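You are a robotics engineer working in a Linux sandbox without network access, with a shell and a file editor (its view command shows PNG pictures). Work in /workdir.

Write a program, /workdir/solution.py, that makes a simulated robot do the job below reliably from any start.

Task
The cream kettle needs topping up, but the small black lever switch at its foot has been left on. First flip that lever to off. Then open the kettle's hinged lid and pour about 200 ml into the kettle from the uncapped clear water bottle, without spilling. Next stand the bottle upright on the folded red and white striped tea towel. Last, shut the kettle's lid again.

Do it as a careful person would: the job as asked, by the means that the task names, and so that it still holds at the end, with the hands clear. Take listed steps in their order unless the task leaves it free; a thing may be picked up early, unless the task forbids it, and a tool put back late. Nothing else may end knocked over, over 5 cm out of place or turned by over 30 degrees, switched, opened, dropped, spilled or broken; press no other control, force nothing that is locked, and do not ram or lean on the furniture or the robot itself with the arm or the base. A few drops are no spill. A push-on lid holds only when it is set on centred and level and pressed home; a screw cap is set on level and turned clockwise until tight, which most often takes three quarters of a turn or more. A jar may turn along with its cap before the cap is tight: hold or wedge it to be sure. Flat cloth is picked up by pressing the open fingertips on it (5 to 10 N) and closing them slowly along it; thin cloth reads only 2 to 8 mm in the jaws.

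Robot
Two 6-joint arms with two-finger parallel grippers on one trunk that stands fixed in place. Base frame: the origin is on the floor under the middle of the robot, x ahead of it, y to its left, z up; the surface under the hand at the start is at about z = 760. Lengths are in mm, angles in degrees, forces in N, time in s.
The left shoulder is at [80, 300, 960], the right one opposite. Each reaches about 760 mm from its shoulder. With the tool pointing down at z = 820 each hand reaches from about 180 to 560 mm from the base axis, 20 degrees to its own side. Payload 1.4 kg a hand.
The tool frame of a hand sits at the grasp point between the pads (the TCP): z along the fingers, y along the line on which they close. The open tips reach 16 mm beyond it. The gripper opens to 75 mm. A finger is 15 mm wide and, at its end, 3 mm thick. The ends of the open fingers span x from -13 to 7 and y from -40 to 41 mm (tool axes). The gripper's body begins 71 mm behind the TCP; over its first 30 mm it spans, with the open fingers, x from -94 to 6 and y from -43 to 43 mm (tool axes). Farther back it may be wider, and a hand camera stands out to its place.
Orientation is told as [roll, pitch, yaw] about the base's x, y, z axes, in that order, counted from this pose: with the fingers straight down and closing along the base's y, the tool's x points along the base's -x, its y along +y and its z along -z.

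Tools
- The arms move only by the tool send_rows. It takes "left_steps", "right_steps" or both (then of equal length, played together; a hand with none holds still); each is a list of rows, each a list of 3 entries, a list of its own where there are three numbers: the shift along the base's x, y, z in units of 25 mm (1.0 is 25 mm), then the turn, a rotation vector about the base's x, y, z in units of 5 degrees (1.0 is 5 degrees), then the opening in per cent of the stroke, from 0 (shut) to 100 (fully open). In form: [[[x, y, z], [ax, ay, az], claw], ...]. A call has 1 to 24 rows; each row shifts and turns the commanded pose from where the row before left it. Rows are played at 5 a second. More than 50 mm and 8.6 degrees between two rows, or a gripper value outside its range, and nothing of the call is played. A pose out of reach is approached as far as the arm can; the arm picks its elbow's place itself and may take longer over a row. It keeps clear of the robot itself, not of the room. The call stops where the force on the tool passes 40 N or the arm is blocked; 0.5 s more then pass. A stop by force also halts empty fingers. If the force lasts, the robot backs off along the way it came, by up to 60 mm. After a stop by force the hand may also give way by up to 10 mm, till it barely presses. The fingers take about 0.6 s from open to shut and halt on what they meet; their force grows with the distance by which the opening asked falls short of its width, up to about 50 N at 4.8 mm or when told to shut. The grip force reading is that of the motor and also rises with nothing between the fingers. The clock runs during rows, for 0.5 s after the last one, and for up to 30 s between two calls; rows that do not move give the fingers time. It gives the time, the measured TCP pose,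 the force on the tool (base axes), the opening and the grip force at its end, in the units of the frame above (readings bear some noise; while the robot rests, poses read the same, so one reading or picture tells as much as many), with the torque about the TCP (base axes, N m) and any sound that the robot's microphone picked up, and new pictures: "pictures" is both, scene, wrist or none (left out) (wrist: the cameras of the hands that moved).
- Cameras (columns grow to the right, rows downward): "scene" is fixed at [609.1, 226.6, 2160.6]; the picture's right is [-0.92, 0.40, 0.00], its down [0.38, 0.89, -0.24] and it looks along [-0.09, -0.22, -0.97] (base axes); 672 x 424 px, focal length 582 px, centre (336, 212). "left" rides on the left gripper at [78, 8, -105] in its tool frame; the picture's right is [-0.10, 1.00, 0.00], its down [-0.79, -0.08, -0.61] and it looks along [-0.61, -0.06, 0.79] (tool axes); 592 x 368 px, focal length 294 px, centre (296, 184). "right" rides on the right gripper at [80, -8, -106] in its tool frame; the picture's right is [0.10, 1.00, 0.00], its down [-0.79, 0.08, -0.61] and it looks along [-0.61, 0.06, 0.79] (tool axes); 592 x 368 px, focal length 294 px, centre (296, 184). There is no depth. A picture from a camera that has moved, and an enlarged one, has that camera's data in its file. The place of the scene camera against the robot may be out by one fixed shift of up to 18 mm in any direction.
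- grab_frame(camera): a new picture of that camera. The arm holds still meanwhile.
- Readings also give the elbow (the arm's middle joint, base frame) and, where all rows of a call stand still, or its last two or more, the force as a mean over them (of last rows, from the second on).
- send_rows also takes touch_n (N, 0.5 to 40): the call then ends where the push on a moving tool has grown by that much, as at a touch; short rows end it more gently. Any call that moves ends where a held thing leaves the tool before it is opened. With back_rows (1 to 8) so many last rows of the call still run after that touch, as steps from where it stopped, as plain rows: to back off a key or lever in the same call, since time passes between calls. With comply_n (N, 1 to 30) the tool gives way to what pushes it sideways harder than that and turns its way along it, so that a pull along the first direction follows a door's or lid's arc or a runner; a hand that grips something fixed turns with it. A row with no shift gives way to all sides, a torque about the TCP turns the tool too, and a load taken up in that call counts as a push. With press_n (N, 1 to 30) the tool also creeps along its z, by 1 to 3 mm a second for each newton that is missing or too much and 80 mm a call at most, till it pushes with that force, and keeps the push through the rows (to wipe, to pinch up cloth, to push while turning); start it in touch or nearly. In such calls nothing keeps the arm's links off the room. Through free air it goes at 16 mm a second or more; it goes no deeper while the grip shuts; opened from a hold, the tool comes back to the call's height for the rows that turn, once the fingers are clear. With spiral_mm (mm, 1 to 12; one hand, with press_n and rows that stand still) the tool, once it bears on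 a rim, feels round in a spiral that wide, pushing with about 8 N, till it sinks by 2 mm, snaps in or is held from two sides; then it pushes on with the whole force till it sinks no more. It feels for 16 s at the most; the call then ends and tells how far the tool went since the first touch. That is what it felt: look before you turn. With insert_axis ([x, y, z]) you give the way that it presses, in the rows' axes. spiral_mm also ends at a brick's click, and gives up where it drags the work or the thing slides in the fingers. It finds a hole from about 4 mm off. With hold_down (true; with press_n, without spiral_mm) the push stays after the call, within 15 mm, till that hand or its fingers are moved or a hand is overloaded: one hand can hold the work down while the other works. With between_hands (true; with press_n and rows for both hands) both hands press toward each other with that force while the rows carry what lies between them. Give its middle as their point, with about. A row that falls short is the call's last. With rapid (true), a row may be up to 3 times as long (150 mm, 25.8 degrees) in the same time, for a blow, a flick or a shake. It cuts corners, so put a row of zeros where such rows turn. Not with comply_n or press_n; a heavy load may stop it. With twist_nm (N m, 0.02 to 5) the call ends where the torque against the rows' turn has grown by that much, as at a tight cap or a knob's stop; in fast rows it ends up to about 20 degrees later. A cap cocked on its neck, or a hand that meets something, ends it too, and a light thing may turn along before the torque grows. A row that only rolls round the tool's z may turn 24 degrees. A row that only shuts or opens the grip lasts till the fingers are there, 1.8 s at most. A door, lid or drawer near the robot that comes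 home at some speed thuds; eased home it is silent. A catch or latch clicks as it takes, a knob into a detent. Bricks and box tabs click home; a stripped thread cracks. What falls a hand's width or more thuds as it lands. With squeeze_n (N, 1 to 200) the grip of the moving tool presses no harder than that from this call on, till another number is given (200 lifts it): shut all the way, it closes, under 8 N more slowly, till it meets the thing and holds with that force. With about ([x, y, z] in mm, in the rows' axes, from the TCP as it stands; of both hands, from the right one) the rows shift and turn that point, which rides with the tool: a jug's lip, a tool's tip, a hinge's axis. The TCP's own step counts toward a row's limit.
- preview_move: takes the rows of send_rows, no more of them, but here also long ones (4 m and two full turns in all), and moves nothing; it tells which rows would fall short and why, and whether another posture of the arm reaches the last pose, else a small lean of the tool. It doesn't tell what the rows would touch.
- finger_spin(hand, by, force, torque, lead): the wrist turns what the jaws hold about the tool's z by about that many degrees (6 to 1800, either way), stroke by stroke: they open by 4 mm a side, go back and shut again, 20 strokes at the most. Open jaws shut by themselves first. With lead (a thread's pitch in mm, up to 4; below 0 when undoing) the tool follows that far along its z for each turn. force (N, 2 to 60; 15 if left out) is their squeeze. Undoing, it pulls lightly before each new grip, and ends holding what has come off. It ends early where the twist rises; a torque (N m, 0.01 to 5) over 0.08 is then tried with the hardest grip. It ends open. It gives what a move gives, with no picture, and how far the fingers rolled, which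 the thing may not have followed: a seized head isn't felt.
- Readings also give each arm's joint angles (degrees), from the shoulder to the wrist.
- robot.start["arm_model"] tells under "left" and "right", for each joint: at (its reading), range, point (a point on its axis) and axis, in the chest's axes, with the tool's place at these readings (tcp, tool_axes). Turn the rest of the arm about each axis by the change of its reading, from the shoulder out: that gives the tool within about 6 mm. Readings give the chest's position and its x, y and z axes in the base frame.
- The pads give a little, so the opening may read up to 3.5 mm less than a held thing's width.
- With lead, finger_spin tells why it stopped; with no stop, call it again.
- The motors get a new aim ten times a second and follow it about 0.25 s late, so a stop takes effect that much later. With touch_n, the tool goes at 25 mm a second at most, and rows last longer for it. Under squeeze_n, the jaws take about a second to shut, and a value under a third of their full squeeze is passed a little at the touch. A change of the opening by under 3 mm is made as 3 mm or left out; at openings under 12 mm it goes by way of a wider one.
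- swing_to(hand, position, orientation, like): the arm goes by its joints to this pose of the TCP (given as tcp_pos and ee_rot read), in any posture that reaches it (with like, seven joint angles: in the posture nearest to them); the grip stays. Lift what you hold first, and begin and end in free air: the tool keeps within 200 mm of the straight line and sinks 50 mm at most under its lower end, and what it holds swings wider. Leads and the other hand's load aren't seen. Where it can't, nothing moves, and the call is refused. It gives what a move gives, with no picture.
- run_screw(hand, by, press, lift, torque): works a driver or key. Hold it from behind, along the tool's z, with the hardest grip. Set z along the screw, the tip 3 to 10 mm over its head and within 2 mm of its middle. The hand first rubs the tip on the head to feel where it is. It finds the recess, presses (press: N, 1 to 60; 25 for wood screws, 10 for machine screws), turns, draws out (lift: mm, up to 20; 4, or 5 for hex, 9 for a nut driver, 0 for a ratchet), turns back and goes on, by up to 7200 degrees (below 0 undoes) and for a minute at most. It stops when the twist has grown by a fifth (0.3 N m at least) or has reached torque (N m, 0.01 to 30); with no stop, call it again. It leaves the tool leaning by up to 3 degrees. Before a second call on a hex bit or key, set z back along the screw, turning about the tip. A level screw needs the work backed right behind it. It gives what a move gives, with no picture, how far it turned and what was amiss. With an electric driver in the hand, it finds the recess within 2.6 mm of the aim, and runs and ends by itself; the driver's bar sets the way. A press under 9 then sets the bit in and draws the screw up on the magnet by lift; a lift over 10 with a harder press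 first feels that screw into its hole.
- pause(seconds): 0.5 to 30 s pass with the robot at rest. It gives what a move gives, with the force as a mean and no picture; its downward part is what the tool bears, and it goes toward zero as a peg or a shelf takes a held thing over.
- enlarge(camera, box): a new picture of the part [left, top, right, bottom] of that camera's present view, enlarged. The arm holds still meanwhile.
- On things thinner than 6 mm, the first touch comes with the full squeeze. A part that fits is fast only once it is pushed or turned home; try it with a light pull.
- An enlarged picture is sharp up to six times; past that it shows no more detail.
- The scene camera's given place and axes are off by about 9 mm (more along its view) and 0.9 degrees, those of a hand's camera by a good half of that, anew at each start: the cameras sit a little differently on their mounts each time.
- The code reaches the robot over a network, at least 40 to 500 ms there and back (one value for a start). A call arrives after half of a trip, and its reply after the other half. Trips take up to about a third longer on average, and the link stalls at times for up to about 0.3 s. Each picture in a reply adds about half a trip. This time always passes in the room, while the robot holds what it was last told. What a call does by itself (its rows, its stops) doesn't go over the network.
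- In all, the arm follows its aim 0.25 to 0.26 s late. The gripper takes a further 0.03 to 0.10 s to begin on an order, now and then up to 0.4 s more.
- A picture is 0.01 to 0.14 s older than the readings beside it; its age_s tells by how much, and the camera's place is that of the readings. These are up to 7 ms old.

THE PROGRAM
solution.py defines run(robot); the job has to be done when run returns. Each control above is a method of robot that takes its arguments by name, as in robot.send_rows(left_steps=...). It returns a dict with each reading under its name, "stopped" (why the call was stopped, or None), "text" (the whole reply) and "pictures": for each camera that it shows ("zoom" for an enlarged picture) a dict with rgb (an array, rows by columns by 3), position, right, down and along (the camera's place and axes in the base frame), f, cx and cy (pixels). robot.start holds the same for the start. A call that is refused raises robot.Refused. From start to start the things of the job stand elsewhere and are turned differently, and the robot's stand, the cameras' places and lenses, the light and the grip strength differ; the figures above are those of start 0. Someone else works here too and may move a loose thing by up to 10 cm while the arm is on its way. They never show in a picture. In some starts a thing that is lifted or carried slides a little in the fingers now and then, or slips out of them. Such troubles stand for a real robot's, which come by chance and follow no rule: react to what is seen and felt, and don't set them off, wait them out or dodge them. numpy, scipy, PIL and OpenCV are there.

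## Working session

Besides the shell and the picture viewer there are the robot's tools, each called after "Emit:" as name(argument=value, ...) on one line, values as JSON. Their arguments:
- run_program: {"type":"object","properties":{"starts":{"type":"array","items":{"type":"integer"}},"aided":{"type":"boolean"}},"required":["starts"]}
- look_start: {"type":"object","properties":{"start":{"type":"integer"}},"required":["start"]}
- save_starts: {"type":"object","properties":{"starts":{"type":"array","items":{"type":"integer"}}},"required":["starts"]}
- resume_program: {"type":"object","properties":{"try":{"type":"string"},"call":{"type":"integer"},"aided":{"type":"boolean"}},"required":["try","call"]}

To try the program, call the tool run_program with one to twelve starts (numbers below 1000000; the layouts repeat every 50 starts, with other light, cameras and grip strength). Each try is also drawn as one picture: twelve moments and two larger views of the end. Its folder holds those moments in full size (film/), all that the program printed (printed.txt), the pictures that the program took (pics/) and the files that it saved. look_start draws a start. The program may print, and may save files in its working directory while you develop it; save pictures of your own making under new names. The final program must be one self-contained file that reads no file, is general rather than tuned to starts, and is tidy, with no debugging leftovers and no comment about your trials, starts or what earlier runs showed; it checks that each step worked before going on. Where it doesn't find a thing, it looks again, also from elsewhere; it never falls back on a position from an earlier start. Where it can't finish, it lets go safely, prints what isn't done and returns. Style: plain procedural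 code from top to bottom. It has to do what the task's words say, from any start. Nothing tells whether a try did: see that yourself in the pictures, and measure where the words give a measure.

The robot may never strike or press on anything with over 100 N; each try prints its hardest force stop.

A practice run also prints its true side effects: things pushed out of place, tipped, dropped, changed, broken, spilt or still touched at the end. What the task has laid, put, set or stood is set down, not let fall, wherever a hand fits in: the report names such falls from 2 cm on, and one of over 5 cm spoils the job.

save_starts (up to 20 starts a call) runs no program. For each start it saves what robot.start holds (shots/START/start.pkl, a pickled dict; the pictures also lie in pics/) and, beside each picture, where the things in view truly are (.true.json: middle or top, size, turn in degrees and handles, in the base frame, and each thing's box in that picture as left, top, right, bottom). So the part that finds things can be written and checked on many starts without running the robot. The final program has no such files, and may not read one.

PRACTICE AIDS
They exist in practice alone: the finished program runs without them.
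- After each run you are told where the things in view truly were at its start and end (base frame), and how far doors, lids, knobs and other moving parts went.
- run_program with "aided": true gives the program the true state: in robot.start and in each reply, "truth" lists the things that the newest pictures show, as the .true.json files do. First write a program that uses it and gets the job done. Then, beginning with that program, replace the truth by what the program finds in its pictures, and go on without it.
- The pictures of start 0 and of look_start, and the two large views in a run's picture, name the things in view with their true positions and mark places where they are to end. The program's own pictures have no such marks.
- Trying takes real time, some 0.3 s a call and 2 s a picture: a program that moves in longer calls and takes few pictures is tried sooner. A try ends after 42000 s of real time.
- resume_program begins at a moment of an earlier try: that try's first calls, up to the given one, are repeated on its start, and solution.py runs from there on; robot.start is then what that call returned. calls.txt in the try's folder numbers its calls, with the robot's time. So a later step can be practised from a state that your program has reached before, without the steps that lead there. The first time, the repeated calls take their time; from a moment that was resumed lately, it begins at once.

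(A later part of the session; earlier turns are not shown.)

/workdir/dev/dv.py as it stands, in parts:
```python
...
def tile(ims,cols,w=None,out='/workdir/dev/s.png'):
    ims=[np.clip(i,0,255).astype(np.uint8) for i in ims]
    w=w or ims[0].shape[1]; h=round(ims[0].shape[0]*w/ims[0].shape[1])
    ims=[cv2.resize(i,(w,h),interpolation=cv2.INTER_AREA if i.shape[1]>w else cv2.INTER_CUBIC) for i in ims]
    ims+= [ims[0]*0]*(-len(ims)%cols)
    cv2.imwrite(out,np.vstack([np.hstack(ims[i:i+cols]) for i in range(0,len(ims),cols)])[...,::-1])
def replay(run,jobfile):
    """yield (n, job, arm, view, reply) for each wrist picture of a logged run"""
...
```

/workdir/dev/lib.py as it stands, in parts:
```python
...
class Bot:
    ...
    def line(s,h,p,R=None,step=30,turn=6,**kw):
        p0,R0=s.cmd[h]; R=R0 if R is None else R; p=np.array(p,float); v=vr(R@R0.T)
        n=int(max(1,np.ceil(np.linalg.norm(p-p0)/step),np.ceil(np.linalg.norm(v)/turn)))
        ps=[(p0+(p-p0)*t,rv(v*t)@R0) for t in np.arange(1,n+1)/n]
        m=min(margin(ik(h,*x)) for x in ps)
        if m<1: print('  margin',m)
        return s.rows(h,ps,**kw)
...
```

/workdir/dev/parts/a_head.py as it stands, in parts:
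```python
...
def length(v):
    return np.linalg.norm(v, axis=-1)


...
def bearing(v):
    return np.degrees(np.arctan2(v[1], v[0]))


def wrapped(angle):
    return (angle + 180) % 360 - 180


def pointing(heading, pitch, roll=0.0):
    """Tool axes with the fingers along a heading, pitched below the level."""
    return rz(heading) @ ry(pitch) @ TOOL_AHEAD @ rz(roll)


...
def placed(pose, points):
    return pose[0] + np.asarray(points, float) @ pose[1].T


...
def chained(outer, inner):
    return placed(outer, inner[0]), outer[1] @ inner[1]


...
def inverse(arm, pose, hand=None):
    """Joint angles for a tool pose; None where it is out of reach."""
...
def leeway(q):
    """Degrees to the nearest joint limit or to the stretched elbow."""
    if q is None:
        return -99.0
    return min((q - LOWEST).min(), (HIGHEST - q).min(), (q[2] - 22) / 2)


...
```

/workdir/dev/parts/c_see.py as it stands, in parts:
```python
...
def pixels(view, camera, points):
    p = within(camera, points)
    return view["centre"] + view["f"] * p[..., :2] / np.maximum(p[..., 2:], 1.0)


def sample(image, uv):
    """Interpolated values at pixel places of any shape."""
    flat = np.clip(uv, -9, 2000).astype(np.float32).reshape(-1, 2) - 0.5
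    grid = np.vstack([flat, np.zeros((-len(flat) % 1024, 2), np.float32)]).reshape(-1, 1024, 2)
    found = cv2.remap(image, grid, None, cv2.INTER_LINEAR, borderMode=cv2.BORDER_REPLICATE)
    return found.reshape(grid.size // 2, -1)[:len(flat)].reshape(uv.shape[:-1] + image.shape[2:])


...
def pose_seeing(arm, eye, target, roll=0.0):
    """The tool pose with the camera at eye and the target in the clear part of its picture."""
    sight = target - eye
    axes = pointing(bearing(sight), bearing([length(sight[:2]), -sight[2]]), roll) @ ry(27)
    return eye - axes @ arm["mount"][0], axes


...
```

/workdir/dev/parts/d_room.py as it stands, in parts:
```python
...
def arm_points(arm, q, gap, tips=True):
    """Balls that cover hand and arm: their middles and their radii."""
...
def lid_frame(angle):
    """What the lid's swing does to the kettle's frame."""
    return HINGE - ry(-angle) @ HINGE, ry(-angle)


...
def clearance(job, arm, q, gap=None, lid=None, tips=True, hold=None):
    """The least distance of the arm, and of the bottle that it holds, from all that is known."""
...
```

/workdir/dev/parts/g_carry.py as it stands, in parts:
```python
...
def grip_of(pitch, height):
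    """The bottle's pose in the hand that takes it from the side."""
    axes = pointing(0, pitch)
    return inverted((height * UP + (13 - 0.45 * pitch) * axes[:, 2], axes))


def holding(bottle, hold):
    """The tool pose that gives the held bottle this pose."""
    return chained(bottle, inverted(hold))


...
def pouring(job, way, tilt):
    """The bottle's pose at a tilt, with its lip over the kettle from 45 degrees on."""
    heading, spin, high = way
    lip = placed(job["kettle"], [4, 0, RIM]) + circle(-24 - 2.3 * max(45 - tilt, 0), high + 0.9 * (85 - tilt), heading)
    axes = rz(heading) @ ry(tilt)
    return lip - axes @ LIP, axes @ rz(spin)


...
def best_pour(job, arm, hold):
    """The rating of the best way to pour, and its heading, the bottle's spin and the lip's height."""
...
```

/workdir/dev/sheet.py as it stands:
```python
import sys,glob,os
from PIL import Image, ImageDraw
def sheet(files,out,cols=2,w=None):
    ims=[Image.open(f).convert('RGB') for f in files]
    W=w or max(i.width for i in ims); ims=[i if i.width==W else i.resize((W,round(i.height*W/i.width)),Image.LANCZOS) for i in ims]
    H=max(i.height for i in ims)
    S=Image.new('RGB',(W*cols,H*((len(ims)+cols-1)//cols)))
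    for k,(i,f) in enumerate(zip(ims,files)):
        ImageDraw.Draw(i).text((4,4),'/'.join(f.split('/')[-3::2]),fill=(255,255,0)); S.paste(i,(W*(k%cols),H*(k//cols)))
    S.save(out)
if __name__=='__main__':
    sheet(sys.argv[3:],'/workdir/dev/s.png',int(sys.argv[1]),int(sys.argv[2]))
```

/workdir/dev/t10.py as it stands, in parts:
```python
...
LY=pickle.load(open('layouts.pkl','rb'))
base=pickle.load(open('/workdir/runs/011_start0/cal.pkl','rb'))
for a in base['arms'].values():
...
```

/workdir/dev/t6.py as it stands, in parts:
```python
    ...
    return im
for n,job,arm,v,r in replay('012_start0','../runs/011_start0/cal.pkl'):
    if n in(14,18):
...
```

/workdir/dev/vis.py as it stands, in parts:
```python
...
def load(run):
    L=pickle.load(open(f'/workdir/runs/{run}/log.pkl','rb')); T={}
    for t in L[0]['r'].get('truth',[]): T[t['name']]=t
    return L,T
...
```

Emit:
resume_program(try="018_start0", call=215, aided=true)

```text
start 0: the program ran to its end; ended at 489 s after 33 calls; force stops 0; side effects: water is still touched; picture: runs/020_start0/film.png
truly, at the start (base frame, mm): kettle switch middle [604.0, -165.0, 789.0], turned to 14.0 degrees (shut 0.0, open 14.0); kettle lid middle [701.0, -113.0, 975.0], turned to -0.0 degrees (shut 0.0, open 82.0); water bottle middle [534.0, 203.0, 866.0], turned 98.0 degrees; kettle middle [700.0, -141.0, 874.0], turned -90.0 degrees; folded tea towel middle [405.0, -193.0, 768.0], turned -27.0 degrees; lid middle [450.0, -350.0, 766.0], turned -90.0 degrees; lid middle [400.0, -500.0, 913.0], turned -90.0 degrees; coffee jar middle [400.0, -500.0, 841.0], turned -90.0 degrees; dial middle [530.0, -450.0, 808.0], turned to 0.0 degrees (shut 0.0, open 355.0); kitchen timer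 middle [530.0, -450.0, 777.0], turned -90.0 degrees; teaspoon middle [590.0, -220.0, 767.0], turned -78.0 degrees; sponge middle [640.0, -510.0, 776.0]; kettle base middle [700.0, -110.0, 771.0], turned -90.0 degrees; mobile phone middle [625.0, 575.0, 765.0], turned 76.0 degrees; table ironing board middle [765.0, 250.0, 768.0], turned -90.0 degrees; creased handkerchief middle [768.0, 247.0, 777.0], its own corners [[626.0, 385.0, 778.0], [628.0, 126.0, 780.0], [893.0, 120.0, 777.0], [891.0, 379.0, 781.0]], 100% lying open
truly, at the end (base frame, mm): kettle switch middle [606.0, -166.0, 798.0], turned to 0.0 degrees (shut 0.0, open 14.0); kettle lid middle [703.0, -164.0, 1032.0], turned to 82.0 degrees (shut 0.0, open 82.0); water bottle middle [619.0, 8.0, 1025.0], turned 88.0 degrees; kettle middle [703.0, -142.0, 874.0], turned -90.0 degrees; folded tea towel middle [405.0, -193.0, 768.0], turned -27.0 degrees; kettle base middle [700.0, -110.0, 771.0], turned -90.0 degrees; kettle cord middle [863.0, -109.0, 791.0]; teaspoon middle [590.0, -220.0, 767.0], turned -78.0 degrees; creased handkerchief middle [768.0, 247.0, 777.0], its own corners [[626.0, 385.0, 778.0], [628.0, 126.0, 780.0], [893.0, 120.0, 777.0], [891.0, 379.0, 781.0]], 100% lying open; table ironing board middle [765.0, 250.0, 768.0], turned -90.0 degrees; kettle plug middle [990.0, -15.0, 781.0], turned -88.0 degrees
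truly, parts that move: kettle switch turns from 0 (shut) to 14 (open) degrees: 14 at the start, 0 to 14 on the way, 0 at the end; kettle lid turns from 0 (shut) to 82 (open) degrees: -0 at the start, -0 to 82 on the way, 82 at the end; dial turns from 0 (shut) to 355 (open) degrees: 0 at the start, 0 to 0 on the way, 0 at the end
                       ~~~~~~~~~^^^^^^^^^^^
  File "/workdir/dev/parts/d_room.py", line 49, in clearance
    points, radii = arm_points(arm, q, arm["opening"] if gap is None else gap, tips)
                    ~~~~~~~~~~^^^^^^^^^^^^^^^^^^^^^^^^^^^^^^^^^^^^^^^^^^^^^^^^^^^^^^
  File "/workdir/dev/parts/d_room.py", line 16, in arm_points
    tool, (shoulder, elbow, wrist, palm) = links(arm, q)
                                           ~~~~~^^^^^^^^
  File "/workdir/dev/parts/a_head.py", line 129, in links
    swing = rz(q[0])
               ~^^^
TypeError: 'NoneType' object is not subscriptable
```

```bash
cd /workdir; cat runs/020_start0/out.txt | cut -c1-1200; ls runs/020_start0/pics/*.png | xargs -n1 basename | tr '\n' ' '
```

```text
WEIGH empty 7 [ 16.8  -9.4  13.5 -10.5  15.5 -14.4  15. ] mean 1.65 per N 11.44 Fz [-1.3  2.1 -3.2  1.4 -2.4  2.3 -2. ] -0.30
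 13  448.3 r pre        [484.8 153.5 862.6] err [-0.8  0.8 -0.3] [ 0.1  0.  -0. ] F [-3.2 -3.2  0.1] T [0.04, -0.05, -0.06] gap 74.9 0.1
{'name': 'water bottle', 'centre': [534.0, 203.0, 866.0], 'size': [64.0, 64.0, 213.0], 'yaw': 98.0, 'tilt': 0, 'foot_top_z': [760.0, 973.0]}
 17  452.0 r b40        [511.2 177.3 849.3] err [0.5 0.3 1.4] [ 0.2 -0.   0.1] F [-4.3 -3.3  1.3] T [0.0, -0.05, 0.0] gap 74.9 0.0
 18  454.1 r b0         [540.5 204.6 848.4] err [ 1.  -0.1  0.4] [-0.1  0.  -0.2] F [-4.5 -5.8  1.5] T [0.06, 0.0, -0.02] gap 74.9 0.0
 21  462.3 r grip       [540.2 204.6 847.7] err [ 0.7 -0.2 -0.3] [-0.1  0.  -0. ] F [-4.5 -3.6  1.6] T [-0.03, 0.07, -0.03] gap 57.4 17.5
{'name': 'water bottle', 'centre': [534.0, 203.0, 866.0], 'size': [64.0, 64.0, 213.0], 'yaw': 98.0, 'tilt': 0, 'foot_top_z': [760.0, 973.0]}
 23  467.7 r lift       [537.5 201.  875.3] err [ -2.   -3.8 -17.7] [-1.4  1.4  0.1] F [-1.4 -1.3 -7.2] T [0.09, -0.06, 0.02] gap 57.4 17.1
 25  470.9 r lift       [538.9 204.1 890.5] err [-0.6 -0.7 -2.5] [-0.4  0.3 -0.2] F [ 1.1  0.6 -6.8] T [0.0, 0.02, 0.01] gap 57.4 17.5
 26  475.6 r p0         [629.8  14.3 998.8] err [-0.6  3.   0.4] [-0.  -0.2  0.5] F [ 6.   3.5 -4.1] T [0.06, -0.04, -0.02] gap 57.4 17.1
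 27  476.9 r p0         [629.3  11.7 999.2] err [-1.1  0.5  0.8] [-0.1 -0.2  0.2] F [ 5.   3.1 -5.2] T [0.07, -0.08, 0.02] gap 57.4 17.7
WEIGH full 32 [68.6 40.1 69.9 42.2 70.1] mean 55.61 per N 11.30 Fz [-7.6 -2.9 -7.6 -3.1 -6.3] -4.98
Traceback (most recent call last):
  File "/workdir/dev/dv.py", line 34, in harness
    try: body(tap)
         ~~~~^^^^^
  File "solution.py", line 28, in body
    q=inverse(obs,pose_seeing(obs,np.array([600,270,985.]),placed(K,[0,0,230]))); print(q,clearance(job,obs,q)); travel(job,obs,q); obs['resting']=arm_points(obs,q,75)
                                                                                          ~~~~~~~~~^^^^^^^^^^^
  File "/workdir/dev/parts/d_room.py", line 49, in clearance
    points, radii = arm_points(arm, q, arm["opening"] if gap is None else gap, tips)
                    ~~~~~~~~~~^^^^^^^^^^^^^^^^^^^^^^^^^^^^^^^^^^^^^^^^^^^^^^^^^^^^^^
  File "/workdir/dev/parts/d_room.py", line 16, in arm_points
    tool, (shoulder, elbow, wrist, palm) = links(arm, q)
                                           ~~~~~^^^^^^^^
  File "/workdir/dev/parts/a_head.py", line 129, in links
    swing = rz(q[0])
               ~^^^
TypeError: 'NoneType' object is not subscriptable

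calls 33 real 80 cpu 1
273_right.png 274_zoom.png 281_right.png 
```

```bash
cd /workdir/dev; cat > t12.py <<'E'
from dv import *
job=pickle.load(open('/workdir/runs/018_start0/job.pkl','rb')); K=job['kettle']; arm=job['arms']['right']; obs=job['arms']['left']
hold=grip_of(20,92); r,way=best_pour(job,arm,hold)
pts=[];rad=[]
for t in (0,30,60,85):
    b=pouring(job,way,t); P,R=arm_points(arm,inverse(arm,holding(b,hold)),60); pts+=[P,placed(b,BOTTLE_POINTS)]; rad+=[R,np.zeros(len(BOTTLE_POINTS))]
arm['resting']=np.vstack(pts),np.concatenate(rad)
out=[]
for x in range(300,760,40):
  for y in range(-60,400,40):
    for z in (930,960,990,1020):
      for roll in (0,45,-45,90,-90):
        e=np.array([x,y,z],float); q=inverse(obs,pose_seeing(obs,e,placed(K,[0,0,230]),roll))
        if leeway(q)>4 and clearance(job,obs,q)>10: out.append((round(abs(wrapped(bearing(K[0]-e)-way[0]))),x,y,z,roll,round(bearing(K[0]-e))))
for o in sorted(out)[-14:]: print(o)
E
python3 t12.py
```

```text
(38, 740, 340, 960, 90, -94)
(38, 740, 340, 990, 90, -94)
(38, 740, 340, 1020, 90, -94)
(38, 740, 380, 930, 90, -94)
(38, 740, 380, 960, 90, -94)
(38, 740, 380, 990, 90, -94)
(38, 740, 380, 1020, 90, -94)
(39, 740, 260, 930, 45, -95)
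(39, 740, 260, 990, 90, -95)
(39, 740, 260, 1020, 90, -95)
(39, 740, 300, 960, 90, -95)
(39, 740, 300, 990, 90, -95)
(39, 740, 300, 1020, 90, -95)
(44, 300, -20, 930, -45, -13)
```

```bash
cd /workdir; sed -i 's/np.array(\[600,270,985.\]),placed(K,\[0,0,230\]))/np.array([740,260,990.]),placed(K,[0,0,230]),90)/' solution.py; grep -c 740 solution.py
```

```text
1
```

Emit:
resume_program(try="018_start0", call=215, aided=true)

```text
start 0: the program ran to its end; ended at 556 s after 67 calls; force stops 0; side effects: water is still touched; picture: runs/021_start0/film.png
truly, at the start (base frame, mm): kettle switch middle [604.0, -165.0, 789.0], turned to 14.0 degrees (shut 0.0, open 14.0); kettle lid middle [701.0, -113.0, 975.0], turned to -0.0 degrees (shut 0.0, open 82.0); water bottle middle [534.0, 203.0, 866.0], turned 98.0 degrees; kettle middle [700.0, -141.0, 874.0], turned -90.0 degrees; folded tea towel middle [405.0, -193.0, 768.0], turned -27.0 degrees; lid middle [450.0, -350.0, 766.0], turned -90.0 degrees; lid middle [400.0, -500.0, 913.0], turned -90.0 degrees; coffee jar middle [400.0, -500.0, 841.0], turned -90.0 degrees; dial middle [530.0, -450.0, 808.0], turned to 0.0 degrees (shut 0.0, open 355.0); kitchen timer middle [530.0, -450.0, 777.0], turned -90.0 degrees; teaspoon middle [590.0, -220.0, 767.0], turned -78.0 degrees; sponge middle [640.0, -510.0, 776.0]; kettle base middle [700.0, -110.0, 771.0], turned -90.0 degrees; mobile phone middle [625.0, 575.0, 765.0], turned 76.0 degrees; table ironing board middle [765.0, 250.0, 768.0], turned -90.0 degrees; creased handkerchief middle [768.0, 247.0, 777.0], its own corners [[626.0, 385.0, 778.0], [628.0, 126.0, 780.0], [893.0, 120.0, 777.0], [891.0, 379.0, 781.0]], 100%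 lying open
truly, at the end (base frame, mm): kettle switch middle [606.0, -166.0, 798.0], turned to 0.0 degrees (shut 0.0, open 14.0); kettle lid middle [703.0, -164.0, 1032.0], turned to 81.9 degrees (shut 0.0, open 82.0); water bottle middle [622.0, 14.0, 1035.0], turned 88.0 degrees; kettle middle [703.0, -142.0, 874.0], turned -90.0 degrees; folded tea towel middle [405.0, -193.0, 768.0], turned -27.0 degrees; creased handkerchief middle [768.0, 247.0, 777.0], its own corners [[626.0, 385.0, 778.0], [628.0, 126.0, 780.0], [893.0, 120.0, 777.0], [891.0, 379.0, 781.0]], 100% lying open; table ironing board middle [765.0, 250.0, 768.0], turned -90.0 degrees; kettle base middle [700.0, -110.0, 771.0], turned -90.0 degrees; kettle cord middle [863.0, -109.0, 791.0]; teaspoon middle [590.0, -220.0, 767.0], turned -78.0 degrees; kettle plug middle [990.0, -15.0, 781.0], turned -88.0 degrees; iron cord middle [1021.0, 101.0, 777.0]; iron plug middle [1121.0, 150.0, 925.0], turned -90.0 degrees
truly, parts that move: kettle switch turns from 0 (shut) to 14 (open) degrees: 14 at the start, 0 to 14 on the way, 0 at the end; kettle lid turns from 0 (shut) to 82 (open) degrees: -0 at the start, -0 to 82 on the way, 81.9 at the end; dial turns from 0 (shut) to 355 (open) degrees: 0 at the start, 0 to 0 on the way, 0 at the end; iron heat dial turns from 0 (shut) to 270 (open) degrees: 0 at the start, 0 to 0 on the way, 0 at the end
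```

```bash
cd /workdir; cat runs/021_start0/out.txt | cut -c1-1200; ls runs/021_start0/pics/*.png | xargs -n1 basename | tr '\n' ' '
```

```text
WEIGH empty 7 [ 16.8  -9.4  13.5 -10.5  15.5 -14.4  15. ] mean 1.65 per N 11.44 Fz [-1.3  2.1 -3.2  1.4 -2.4  2.3 -2. ] -0.30
 13  448.3 r pre        [484.8 153.5 862.6] err [-0.8  0.8 -0.3] [ 0.1  0.  -0. ] F [-3.2 -3.2  0.1] T [0.04, -0.05, -0.06] gap 74.9 0.1
{'name': 'water bottle', 'centre': [534.0, 203.0, 866.0], 'size': [64.0, 64.0, 213.0], 'yaw': 98.0, 'tilt': 0, 'foot_top_z': [760.0, 973.0]}
 17  452.0 r b40        [511.2 177.3 849.3] err [0.5 0.3 1.4] [ 0.2 -0.   0.1] F [-4.3 -3.4  1.3] T [0.0, -0.05, 0.0] gap 74.9 0.0
 18  454.1 r b0         [540.5 204.6 848.4] err [ 1.  -0.1  0.4] [-0.1  0.  -0.2] F [-4.5 -5.8  1.5] T [0.06, 0.0, -0.02] gap 74.9 0.0
 21  462.3 r grip       [540.2 204.6 847.7] err [ 0.7 -0.2 -0.3] [-0.1  0.  -0. ] F [-4.5 -3.6  1.6] T [-0.03, 0.07, -0.03] gap 57.4 17.5
{'name': 'water bottle', 'centre': [534.0, 203.0, 866.0], 'size': [64.0, 64.0, 213.0], 'yaw': 98.0, 'tilt': 0, 'foot_top_z': [760.0, 973.0]}
 23  467.7 r lift       [537.5 201.  875.3] err [ -2.   -3.8 -17.7] [-1.4  1.4  0.1] F [-1.4 -1.3 -7.2] T [0.09, -0.06, 0.02] gap 57.4 17.1
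 25  470.9 r lift       [538.7 204.6 891.3] err [-0.8 -0.2 -1.7] [-0.3  0.2 -0.1] F [ 7.1  6.7 -6.6] T [-0.09, 0.1, 0.03] gap 57.4 17.5
 26  475.6 r p0         [630.5  14.2 998.7] err [0.1 2.9 0.2] [ 0.1 -0.5  0.6] F [ 0.8  1.1 -4.9] T [0.09, -0.09, -0.04] gap 57.4 17.2
 26  475.6 r p0         [630.5  14.2 998.7] err [0.1 2.9 0.2] [ 0.1 -0.5  0.6] F [ 0.8  1.1 -4.9] T [0.09, -0.09, -0.04] gap 57.4 17.2
WEIGH full 31 [67.1 40.9 69.9 40.8 69. ] mean 55.16 per N 11.33 Fz [-6.1 -3.5 -6.9 -2.9 -6.4] -4.95
[ -4.2  57.9  73.7 -40.7 -64.2  90.9] 10.467307355425788
dumped 34
 37  503.7 r t60        [ 631.6    7.8 1027.8] err [-0.8 -0.5 11.7] [-0.1 -1.2 -0.3] F [-3.4 -1.3 -4.1] T [-0.06, -0.12, -0.08] gap 57.6 18.4
      tilt 59.3 lip [ 23.5  15.3 322.5]
 39  511.0 r t72        [ 627.5   15.  1035. ] err [-0.3 -0.1  5.4] [-0.2 -0.4 -0.2] F [ 1.2  1.4 -1.9] T [-0.07, 0.02, -0.02] gap 57.6 17.9
      tilt 71.6 lip [ 24.   13.9 304.9]
 41  513.6 r t75        [ 626.2   15.4 1035.3] err [-1.  -0.7  2. ] [-0.2 -0.1  0.1] F [ 0.9  0.7 -2.1] T [-0.1, 0.05, -0.04] gap 57.6 17.9
      tilt 74.8 lip [ 23.7  13.9 298.5]
 43  516.1 r t78        [ 626.9   16.9 1037.5] err [0.2 0.1 0.5] [-0.   0.   0.1] F [-1.  -0.2 -2.1] T [-0.03, 0.06, -0.02] gap 57.6 18.1
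      tilt 78.0 lip [ 24.3  12.7 293.8]
 46  518.9 r t81        [ 626.4   18.9 1041.7] err [-0.   1.6  1.1] [ 0.3 -0.5  0.3] F [ 7.6  2.6 -3.3] T [-0.04, 0.07, -0.04] gap 57.6 18.5
      tilt 81.0 lip [ 26.1  12.5 291.7]
 48  521.1 r t83        [ 626.7   17.6 1042.1] err [ 0.4  0.1 -1. ] [ 0.  -0.   0.1] F [ 0.9 -0.4 -3.4] T [-0.04, -0.05, 0.05] gap 57.6 18.5
      tilt 83.0 lip [ 24.3  12.6 287.8]
 54  527.2 r t83        [ 626.9   17.  1042.4] err [ 0.6 -0.4 -0.7] [ 0.1  0.  -0. ] F [ 3.8  0.8 -3.5] T [-0.1, -0.03, -0.02] gap 57.6 17.4
      tilt 83.1 lip [ 23.7  12.6 287.9]
 57  539.4 r t0         [629.7   7.9 975.5] err [ -0.8  -3.3 -23. ] [-0.4  2.6 -0.5] F [ 2.5  1.4 -4.9] T [0.05, -0.03, 0.03] gap 57.4 17.2
      tilt 2.7 lip [108.5  64.7 340.3]
WEIGH after 64 [55.4 28.1 56.7 30.3 56.8] mean 42.96 per N 11.49 Fz [-4.2 -2.3 -4.4 -1.3 -5.9] -3.47
dumped 67
real [(0, 0), (1, 2), (2, 2), (3, 2), (4, 2), (5, 2), (6, 2), (7, 2), (8, 1), (9, 2), (10, 1), (11, 1), (12, 1), (13, 1), (14, 1), (15, 1), (16, 2), (17, 1), (18, 2), (19, 4), (20, 2), (21, 2), (22, 1), (23, 7), (24, 3), (25, 2), (26, 7), (27, 3), (28, 3), (29, 3), (30, 3), (31, 3), (32, 2), (33, 6), (34, 3), (35, 1), (36, 7), (37, 7), (38, 6), (39, 123), (40, 11), (41, 140), (42, 11), (43, 226), (44, 32), (45, 49), (46, 443), (47, 39), (48, 432), (49, 41), (50, 63), (51, 828), (52, 39), (53, 63), (54, 291), (55, 390), (56, 8), (57, 8), (58, 4), (59, 2), (60, 4), (61, 4), (62, 4), (63, 5), (64, 4), (65, 2), (66, 1), (67, 1)]
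calls 67 real 3366 cpu 3
273_right.png 274_zoom.png 281_right.png 296_left.png 301_zoom.png 303_zoom.png 305_zoom.png 306_zoom.png 308_zoom.png 311_zoom.png 312_zoom.png 314_zoom.png 315_right.png 329_left.png 330_right.png 
```

```bash
cd /workdir
cd runs/021_start0/pics; python3 /workdir/dev/sheet.py 3 592 301_zoom.png 303_zoom.png 305_zoom.png 308_zoom.png 311_zoom.png 314_zoom.png 312_zoom.png 329_left.png 330_right.png
```

```text
(no output)
```

View /workdir/dev/s.png

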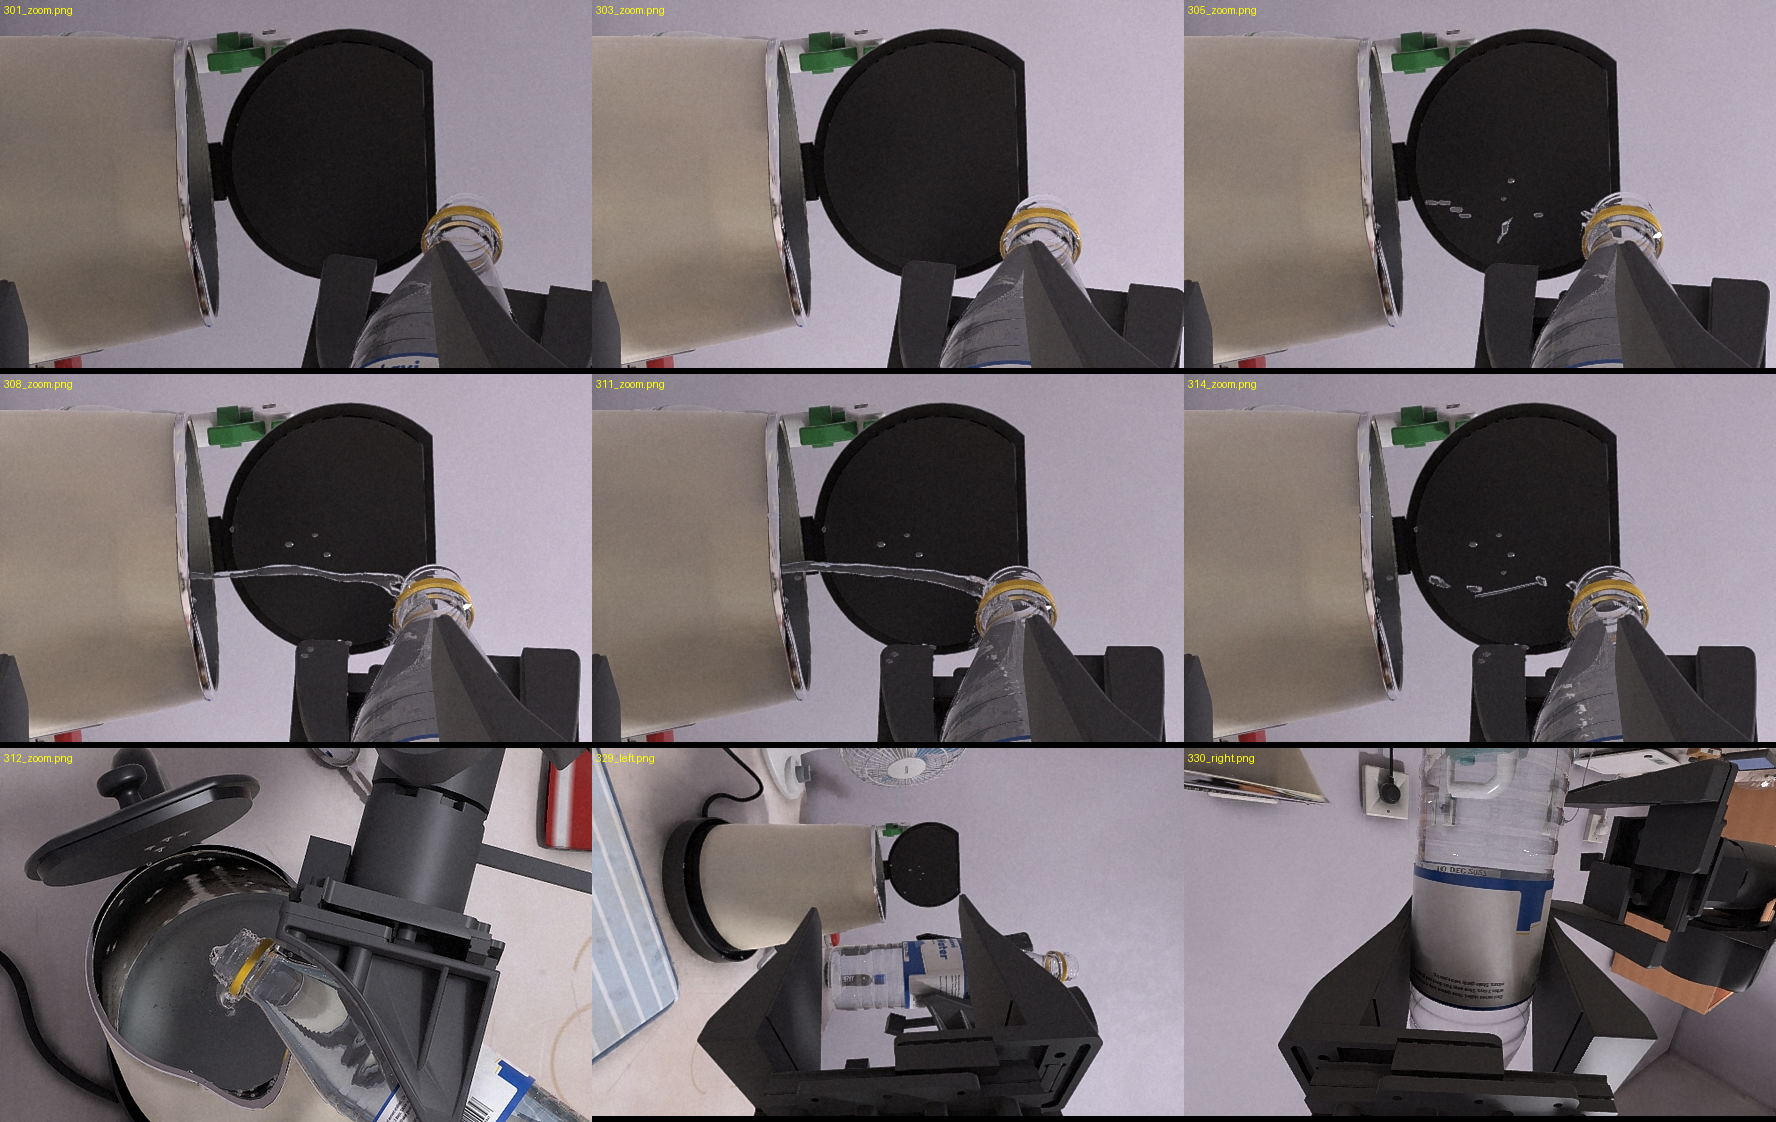

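```bash
cd /workdir/dev; cat > t13.py <<'E'
from dv import *
V=[(n,v,job['kettle'][0]) for n,job,arm,v,r in replay('017_start0','/workdir/runs/015_start0/job2.pkl') if n<36]
V+=[(n,v,job['kettle'][0]) for n,job,arm,v,r in replay('012_start0','/workdir/runs/011_start0/cal.pkl') if n<12]
print([(n,round(v['f']),v['camera'][0].round().tolist()) for n,v,k in V])
ims=[]
for i in (1,2,3,4,6,10,11,12,14):
    n,v,k=V[i]; B=np.array([534,203,760.])+(k-[702,-110,760] if i<6 else k-[700,-110,760])
    e=v['camera'][0]; a=bearing(e-B)
    z=np.arange(225,-5,-.25); y=np.arange(-45,45,.25)
    P=B+np.stack(np.broadcast_arrays(0*y[None],y[None],z[:,None]),-1)@rz(a).T
    im=sample(v['rgb'],pixels(v,v['camera'],P)).astype(np.uint8).copy()
    for zz in range(0,221,10): cv2.line(im,(0,int((225-zz)*4)),(14 if zz%50 else 40,int((225-zz)*4)),(0,255,0))
    for yy in (-30,0,30): cv2.line(im,(int((yy+45)*4),0),(int((yy+45)*4),20),(0,255,0))
    cv2.putText(im,f'{i} eye z{e[2]-B[2]:.0f} d{length((e-B)[:2]):.0f}',(20,40),0,.6,(255,0,0),2); ims.append(im)
tile([ims[i] for i in (0,1,2,6,8)],5)
E
python3 t13.py
```

```text
[(26, 294, [378.0, 38.0, 823.0]), (27, 873, [378.0, 38.0, 823.0]), (28, 1569, [378.0, 38.0, 823.0]), (32, 294, [396.0, 56.0, 810.0]), (35, 294, [422.0, 80.0, 810.0]), (2, 294, [337.0, 242.0, 887.0]), (3, 298, [337.0, 242.0, 887.0]), (4, 799, [337.0, 242.0, 887.0]), (5, 833, [337.0, 242.0, 887.0]), (6, 1094, [337.0, 242.0, 887.0]), (8, 294, [348.0, 279.0, 954.0]), (9, 309, [348.0, 279.0, 954.0]), (10, 853, [348.0, 279.0, 954.0]), (11, 1259, [348.0, 279.0, 954.0])]Traceback (most recent call last):
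  File "/workdir/dev/t13.py", line 7, in <module>
    n,v,k=V[i]; B=np.array([534,203,760.])+(k-[702,-110,760] if i<6 else k-[700,-110,760])
          ~^^^
IndexError: list index out of range
```

View /workdir/dev/s.png

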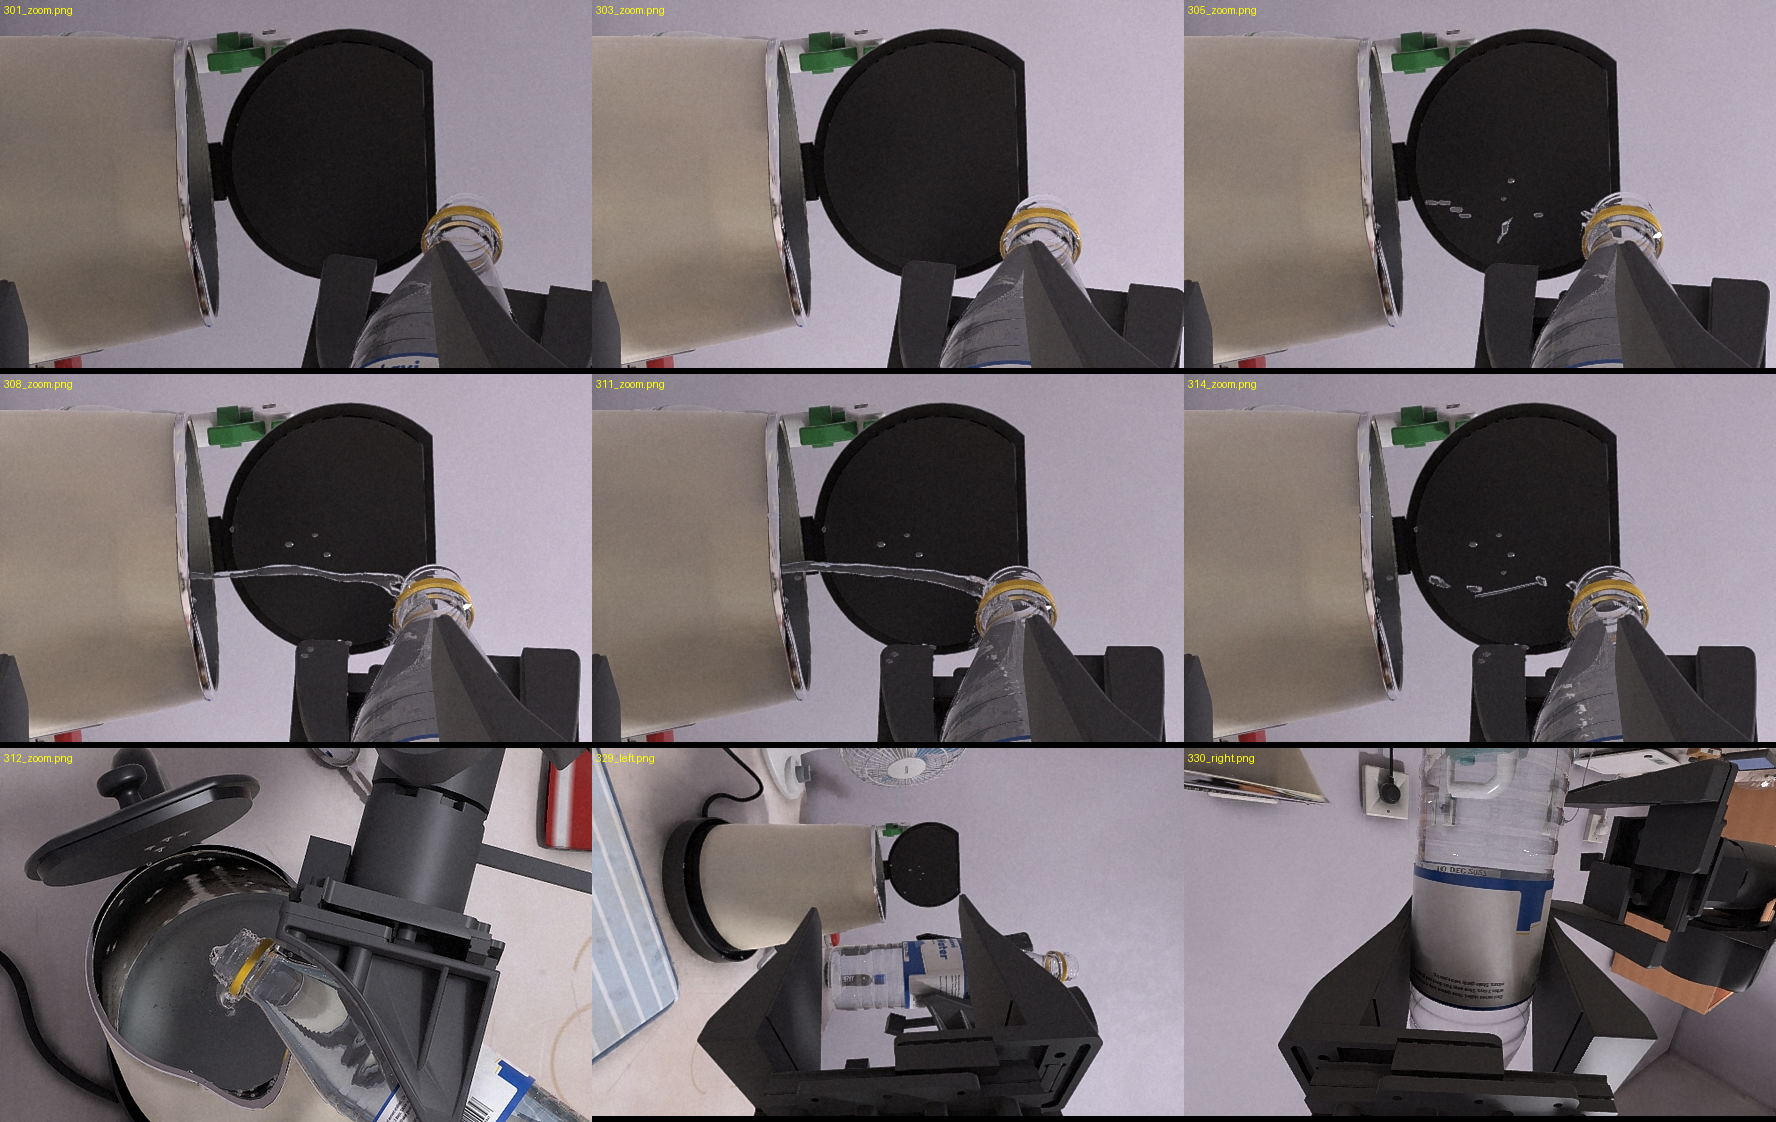

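```bash
cd /workdir/dev; sed -i 's/for i in (1,2,3,4,6,10,11,12,14):/for i in (1,3,5,8,10,12):/; s/if i<6 else/if i<5 else/; s/tile(.*/tile(ims,6,300)/' t13.py; python3 t13.py >/dev/null && echo ok
```

```text
ok
```

View /workdir/dev/s.png

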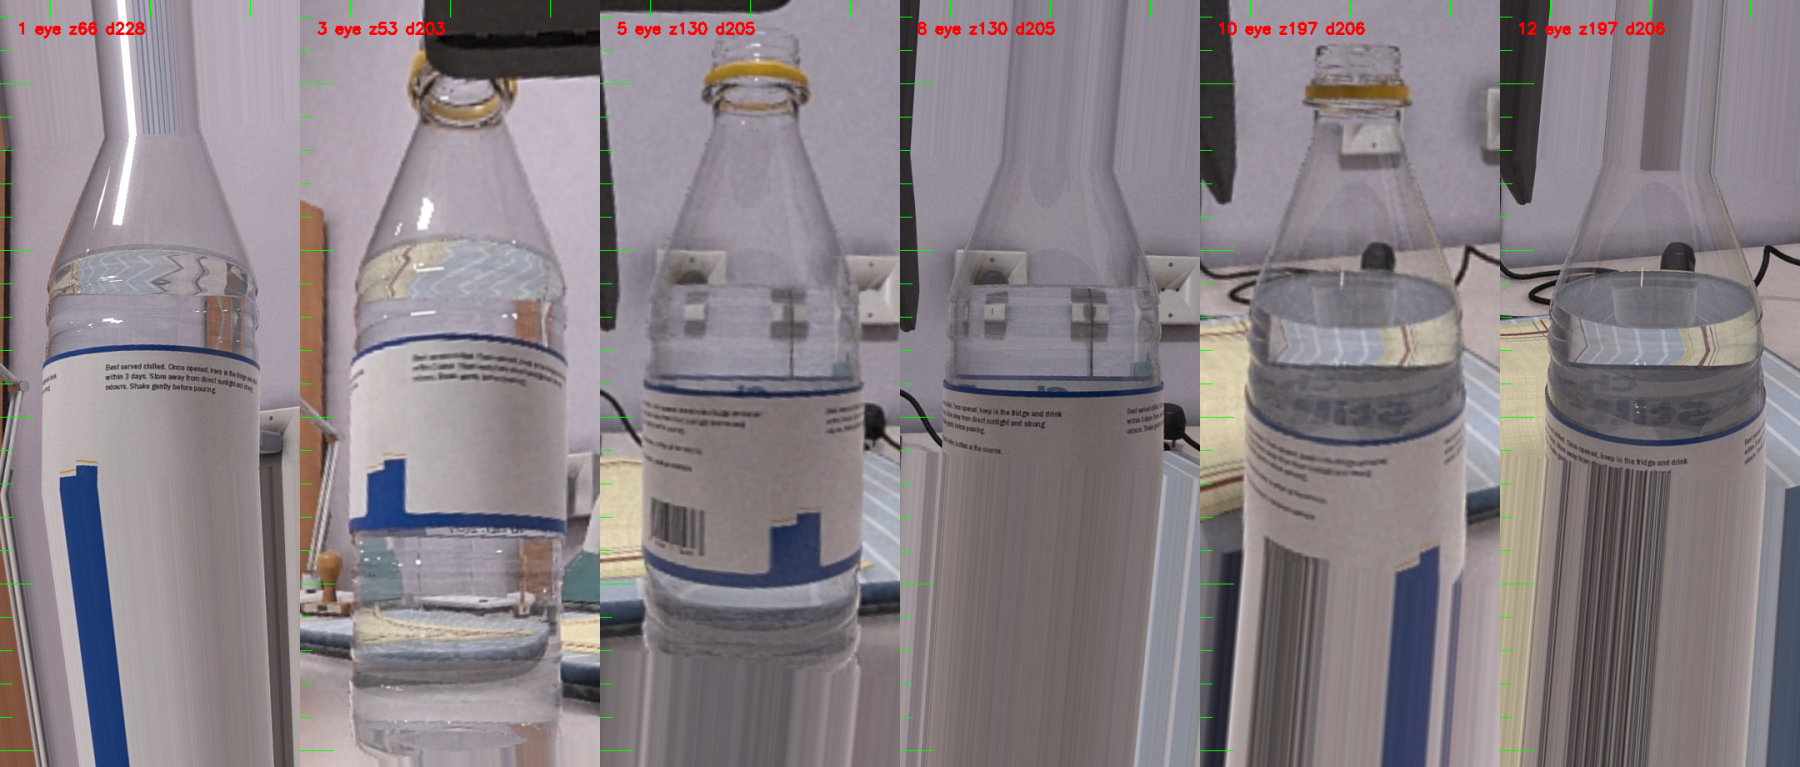

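```bash
cd /workdir/dev; cat > t14.py <<'E'
from dv import *
LY=pickle.load(open('layouts.pkl','rb'))
job=pickle.load(open('/workdir/runs/011_start0/cal.pkl','rb'))
for a in job['arms'].values(): a['tcp']=WRIST_TO_TCP
Ks=sorted({(tuple(K.round()),hd) for s,K,hd,B,T,_ in LY})
def kp(K,ang,h,pitch,zk):
    axes=pointing(h,pitch); return chained(K,chained(lid_frame(ang),(KNOB-axes@[-6,0,zk],axes)))
seen=set()
for k,hd in Ks:
    key=tuple(np.round(k,-1))
    if key in seen: continue
    seen.add(key); K=np.array(k),rz(hd)
    for arm in job['arms'].values():
        row=[]
        for zk,top in ((-6,83),(0,83),(6,83),(6,77)):
            best=max((min(leeway(inverse(arm,kp(K,a,h,p,zk))) for a in (0,30,60,top)),h,p) for h in range(-180,180,5) for p in (3,) )
            b2=max((min(leeway(inverse(arm,kp(K,a,h,p,zk))) for a in (top,)),h,p) for h in range(-180,180,5) for p in (-5,3,10,20))
            row.append(f'z{zk},{top}: {best[0]:.0f} h{best[1]} (end {b2[0]:.0f} h{b2[1]} p{b2[2]})')
        print(k[:2],hd,arm['hand'][0],' | '.join(row))
E
python3 t14.py | sed 's/np.float64//g'
```

```text
((467.0), (452.0)) 135.0 l z-6,83: 31 h-90 (end 47 h-105 p-5) | z0,83: 30 h-90 (end 47 h-105 p-5) | z6,83: 29 h-90 (end 47 h-110 p-5) | z6,77: 29 h-90 (end 49 h-105 p-5)
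((467.0), (452.0)) 135.0 r z-6,83: -99 h175 (end -99 h175 p20) | z0,83: -99 h175 (end -99 h175 p20) | z6,83: -99 h175 (end -99 h175 p20) | z6,77: -99 h175 (end -99 h175 p20)
((600.0), (-110.0)) 90.0 l z-6,83: -99 h175 (end -99 h175 p20) | z0,83: -99 h175 (end -99 h175 p20) | z6,83: -99 h175 (end -99 h175 p20) | z6,77: -99 h175 (end -99 h175 p20)
((600.0), (-110.0)) 90.0 r z-6,83: 35 h-90 (end 35 h-90 p20) | z0,83: 35 h-90 (end 35 h-90 p20) | z6,83: 35 h-90 (end 35 h-90 p20) | z6,77: 40 h-95 (end 41 h-90 p20)
((600.0), (-60.0)) 90.0 l z-6,83: -99 h175 (end 7 h-85 p-5) | z0,83: -99 h175 (end 9 h-85 p-5) | z6,83: -99 h175 (end 11 h-85 p-5) | z6,77: -4 h-85 (end 13 h-85 p-5)
((600.0), (-60.0)) 90.0 r z-6,83: 35 h-90 (end 35 h-90 p-5) | z0,83: 35 h-90 (end 35 h-90 p-5) | z6,83: 35 h-90 (end 35 h-90 p-5) | z6,77: 40 h-90 (end 41 h-90 p20)
((600.0), (-10.0)) 90.0 l z-6,83: 14 h-85 (end 20 h-85 p-5) | z0,83: 16 h-85 (end 22 h-85 p-5) | z6,83: 17 h-85 (end 23 h-85 p-5) | z6,77: 18 h-85 (end 24 h-85 p-5)
((600.0), (-10.0)) 90.0 r z-6,83: 35 h-90 (end 36 h-85 p20) | z0,83: 35 h-90 (end 35 h-90 p-5) | z6,83: 35 h-90 (end 35 h-90 p-5) | z6,77: 36 h-90 (end 41 h-90 p3)
((644.0), (134.0)) 135.0 l z-6,83: -99 h175 (end -99 h175 p20) | z0,83: -99 h175 (end -99 h175 p20) | z6,83: -99 h175 (end -99 h175 p20) | z6,77: -99 h175 (end -99 h175 p20)
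((644.0), (134.0)) 135.0 r z-6,83: -99 h175 (end 7 h-85 p-5) | z0,83: 2 h-85 (end 10 h-85 p-5) | z6,83: 6 h-85 (end 13 h-85 p-5) | z6,77: 7 h-85 (end 13 h-85 p-5)
((650.0), (-110.0)) 90.0 l z-6,83: -99 h175 (end -99 h175 p20) | z0,83: -99 h175 (end -99 h175 p20) | z6,83: -99 h175 (end -99 h175 p20) | z6,77: -99 h175 (end -99 h175 p20)
((650.0), (-110.0)) 90.0 r z-6,83: 35 h-90 (end 36 h-85 p20) | z0,83: 35 h-90 (end 36 h-85 p20) | z6,83: 35 h-90 (end 36 h-85 p20) | z6,77: 38 h-90 (end 41 h-85 p20)
((650.0), (-60.0)) 90.0 l z-6,83: -99 h175 (end -99 h175 p20) | z0,83: -99 h175 (end -99 h175 p20) | z6,83: -99 h175 (end -99 h175 p20) | z6,77: -99 h175 (end -99 h175 p20)
((650.0), (-60.0)) 90.0 r z-6,83: 34 h-85 (end 36 h-85 p10) | z0,83: 34 h-85 (end 36 h-85 p10) | z6,83: 34 h-90 (end 36 h-85 p20) | z6,77: 35 h-85 (end 41 h-90 p-5)
((650.0), (-10.0)) 90.0 l z-6,83: -99 h175 (end 8 h-85 p-5) | z0,83: -99 h175 (end 10 h-85 p-5) | z6,83: -2 h-85 (end 12 h-85 p-5) | z6,77: 4 h-85 (end 14 h-85 p-5)
((650.0), (-10.0)) 90.0 r z-6,83: 29 h-85 (end 37 h-85 p3) | z0,83: 30 h-85 (end 36 h-85 p10) | z6,83: 31 h-85 (end 36 h-85 p10) | z6,77: 31 h-85 (end 40 h-85 p10)
((700.0), (-110.0)) 90.0 l z-6,83: -99 h175 (end -99 h175 p20) | z0,83: -99 h175 (end -99 h175 p20) | z6,83: -99 h175 (end -99 h175 p20) | z6,77: -99 h175 (end -99 h175 p20)
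((700.0), (-110.0)) 90.0 r z-6,83: 30 h-80 (end 35 h-85 p-5) | z0,83: 31 h-80 (end 36 h-85 p-5) | z6,83: 31 h-85 (end 36 h-85 p-5) | z6,77: 32 h-80 (end 37 h-85 p3)
((700.0), (-60.0)) 90.0 l z-6,83: -99 h175 (end -99 h175 p20) | z0,83: -99 h175 (end -99 h175 p20) | z6,83: -99 h175 (end -99 h175 p20) | z6,77: -99 h175 (end -99 h175 p20)
((700.0), (-60.0)) 90.0 r z-6,83: 26 h-75 (end 34 h-80 p3) | z0,83: 27 h-80 (end 34 h-85 p3) | z6,83: 28 h-80 (end 35 h-85 p3) | z6,77: 28 h-80 (end 35 h-85 p3)
((714.0), (63.0)) 135.0 l z-6,83: -99 h175 (end -99 h175 p20) | z0,83: -99 h175 (end -99 h175 p20) | z6,83: -99 h175 (end -99 h175 p20) | z6,77: -99 h175 (end -99 h175 p20)
((714.0), (63.0)) 135.0 r z-6,83: -99 h175 (end -99 h175 p20) | z0,83: -99 h175 (end -99 h175 p20) | z6,83: -99 h175 (end -99 h175 p20) | z6,77: -99 h175 (end -99 h175 p20)
```

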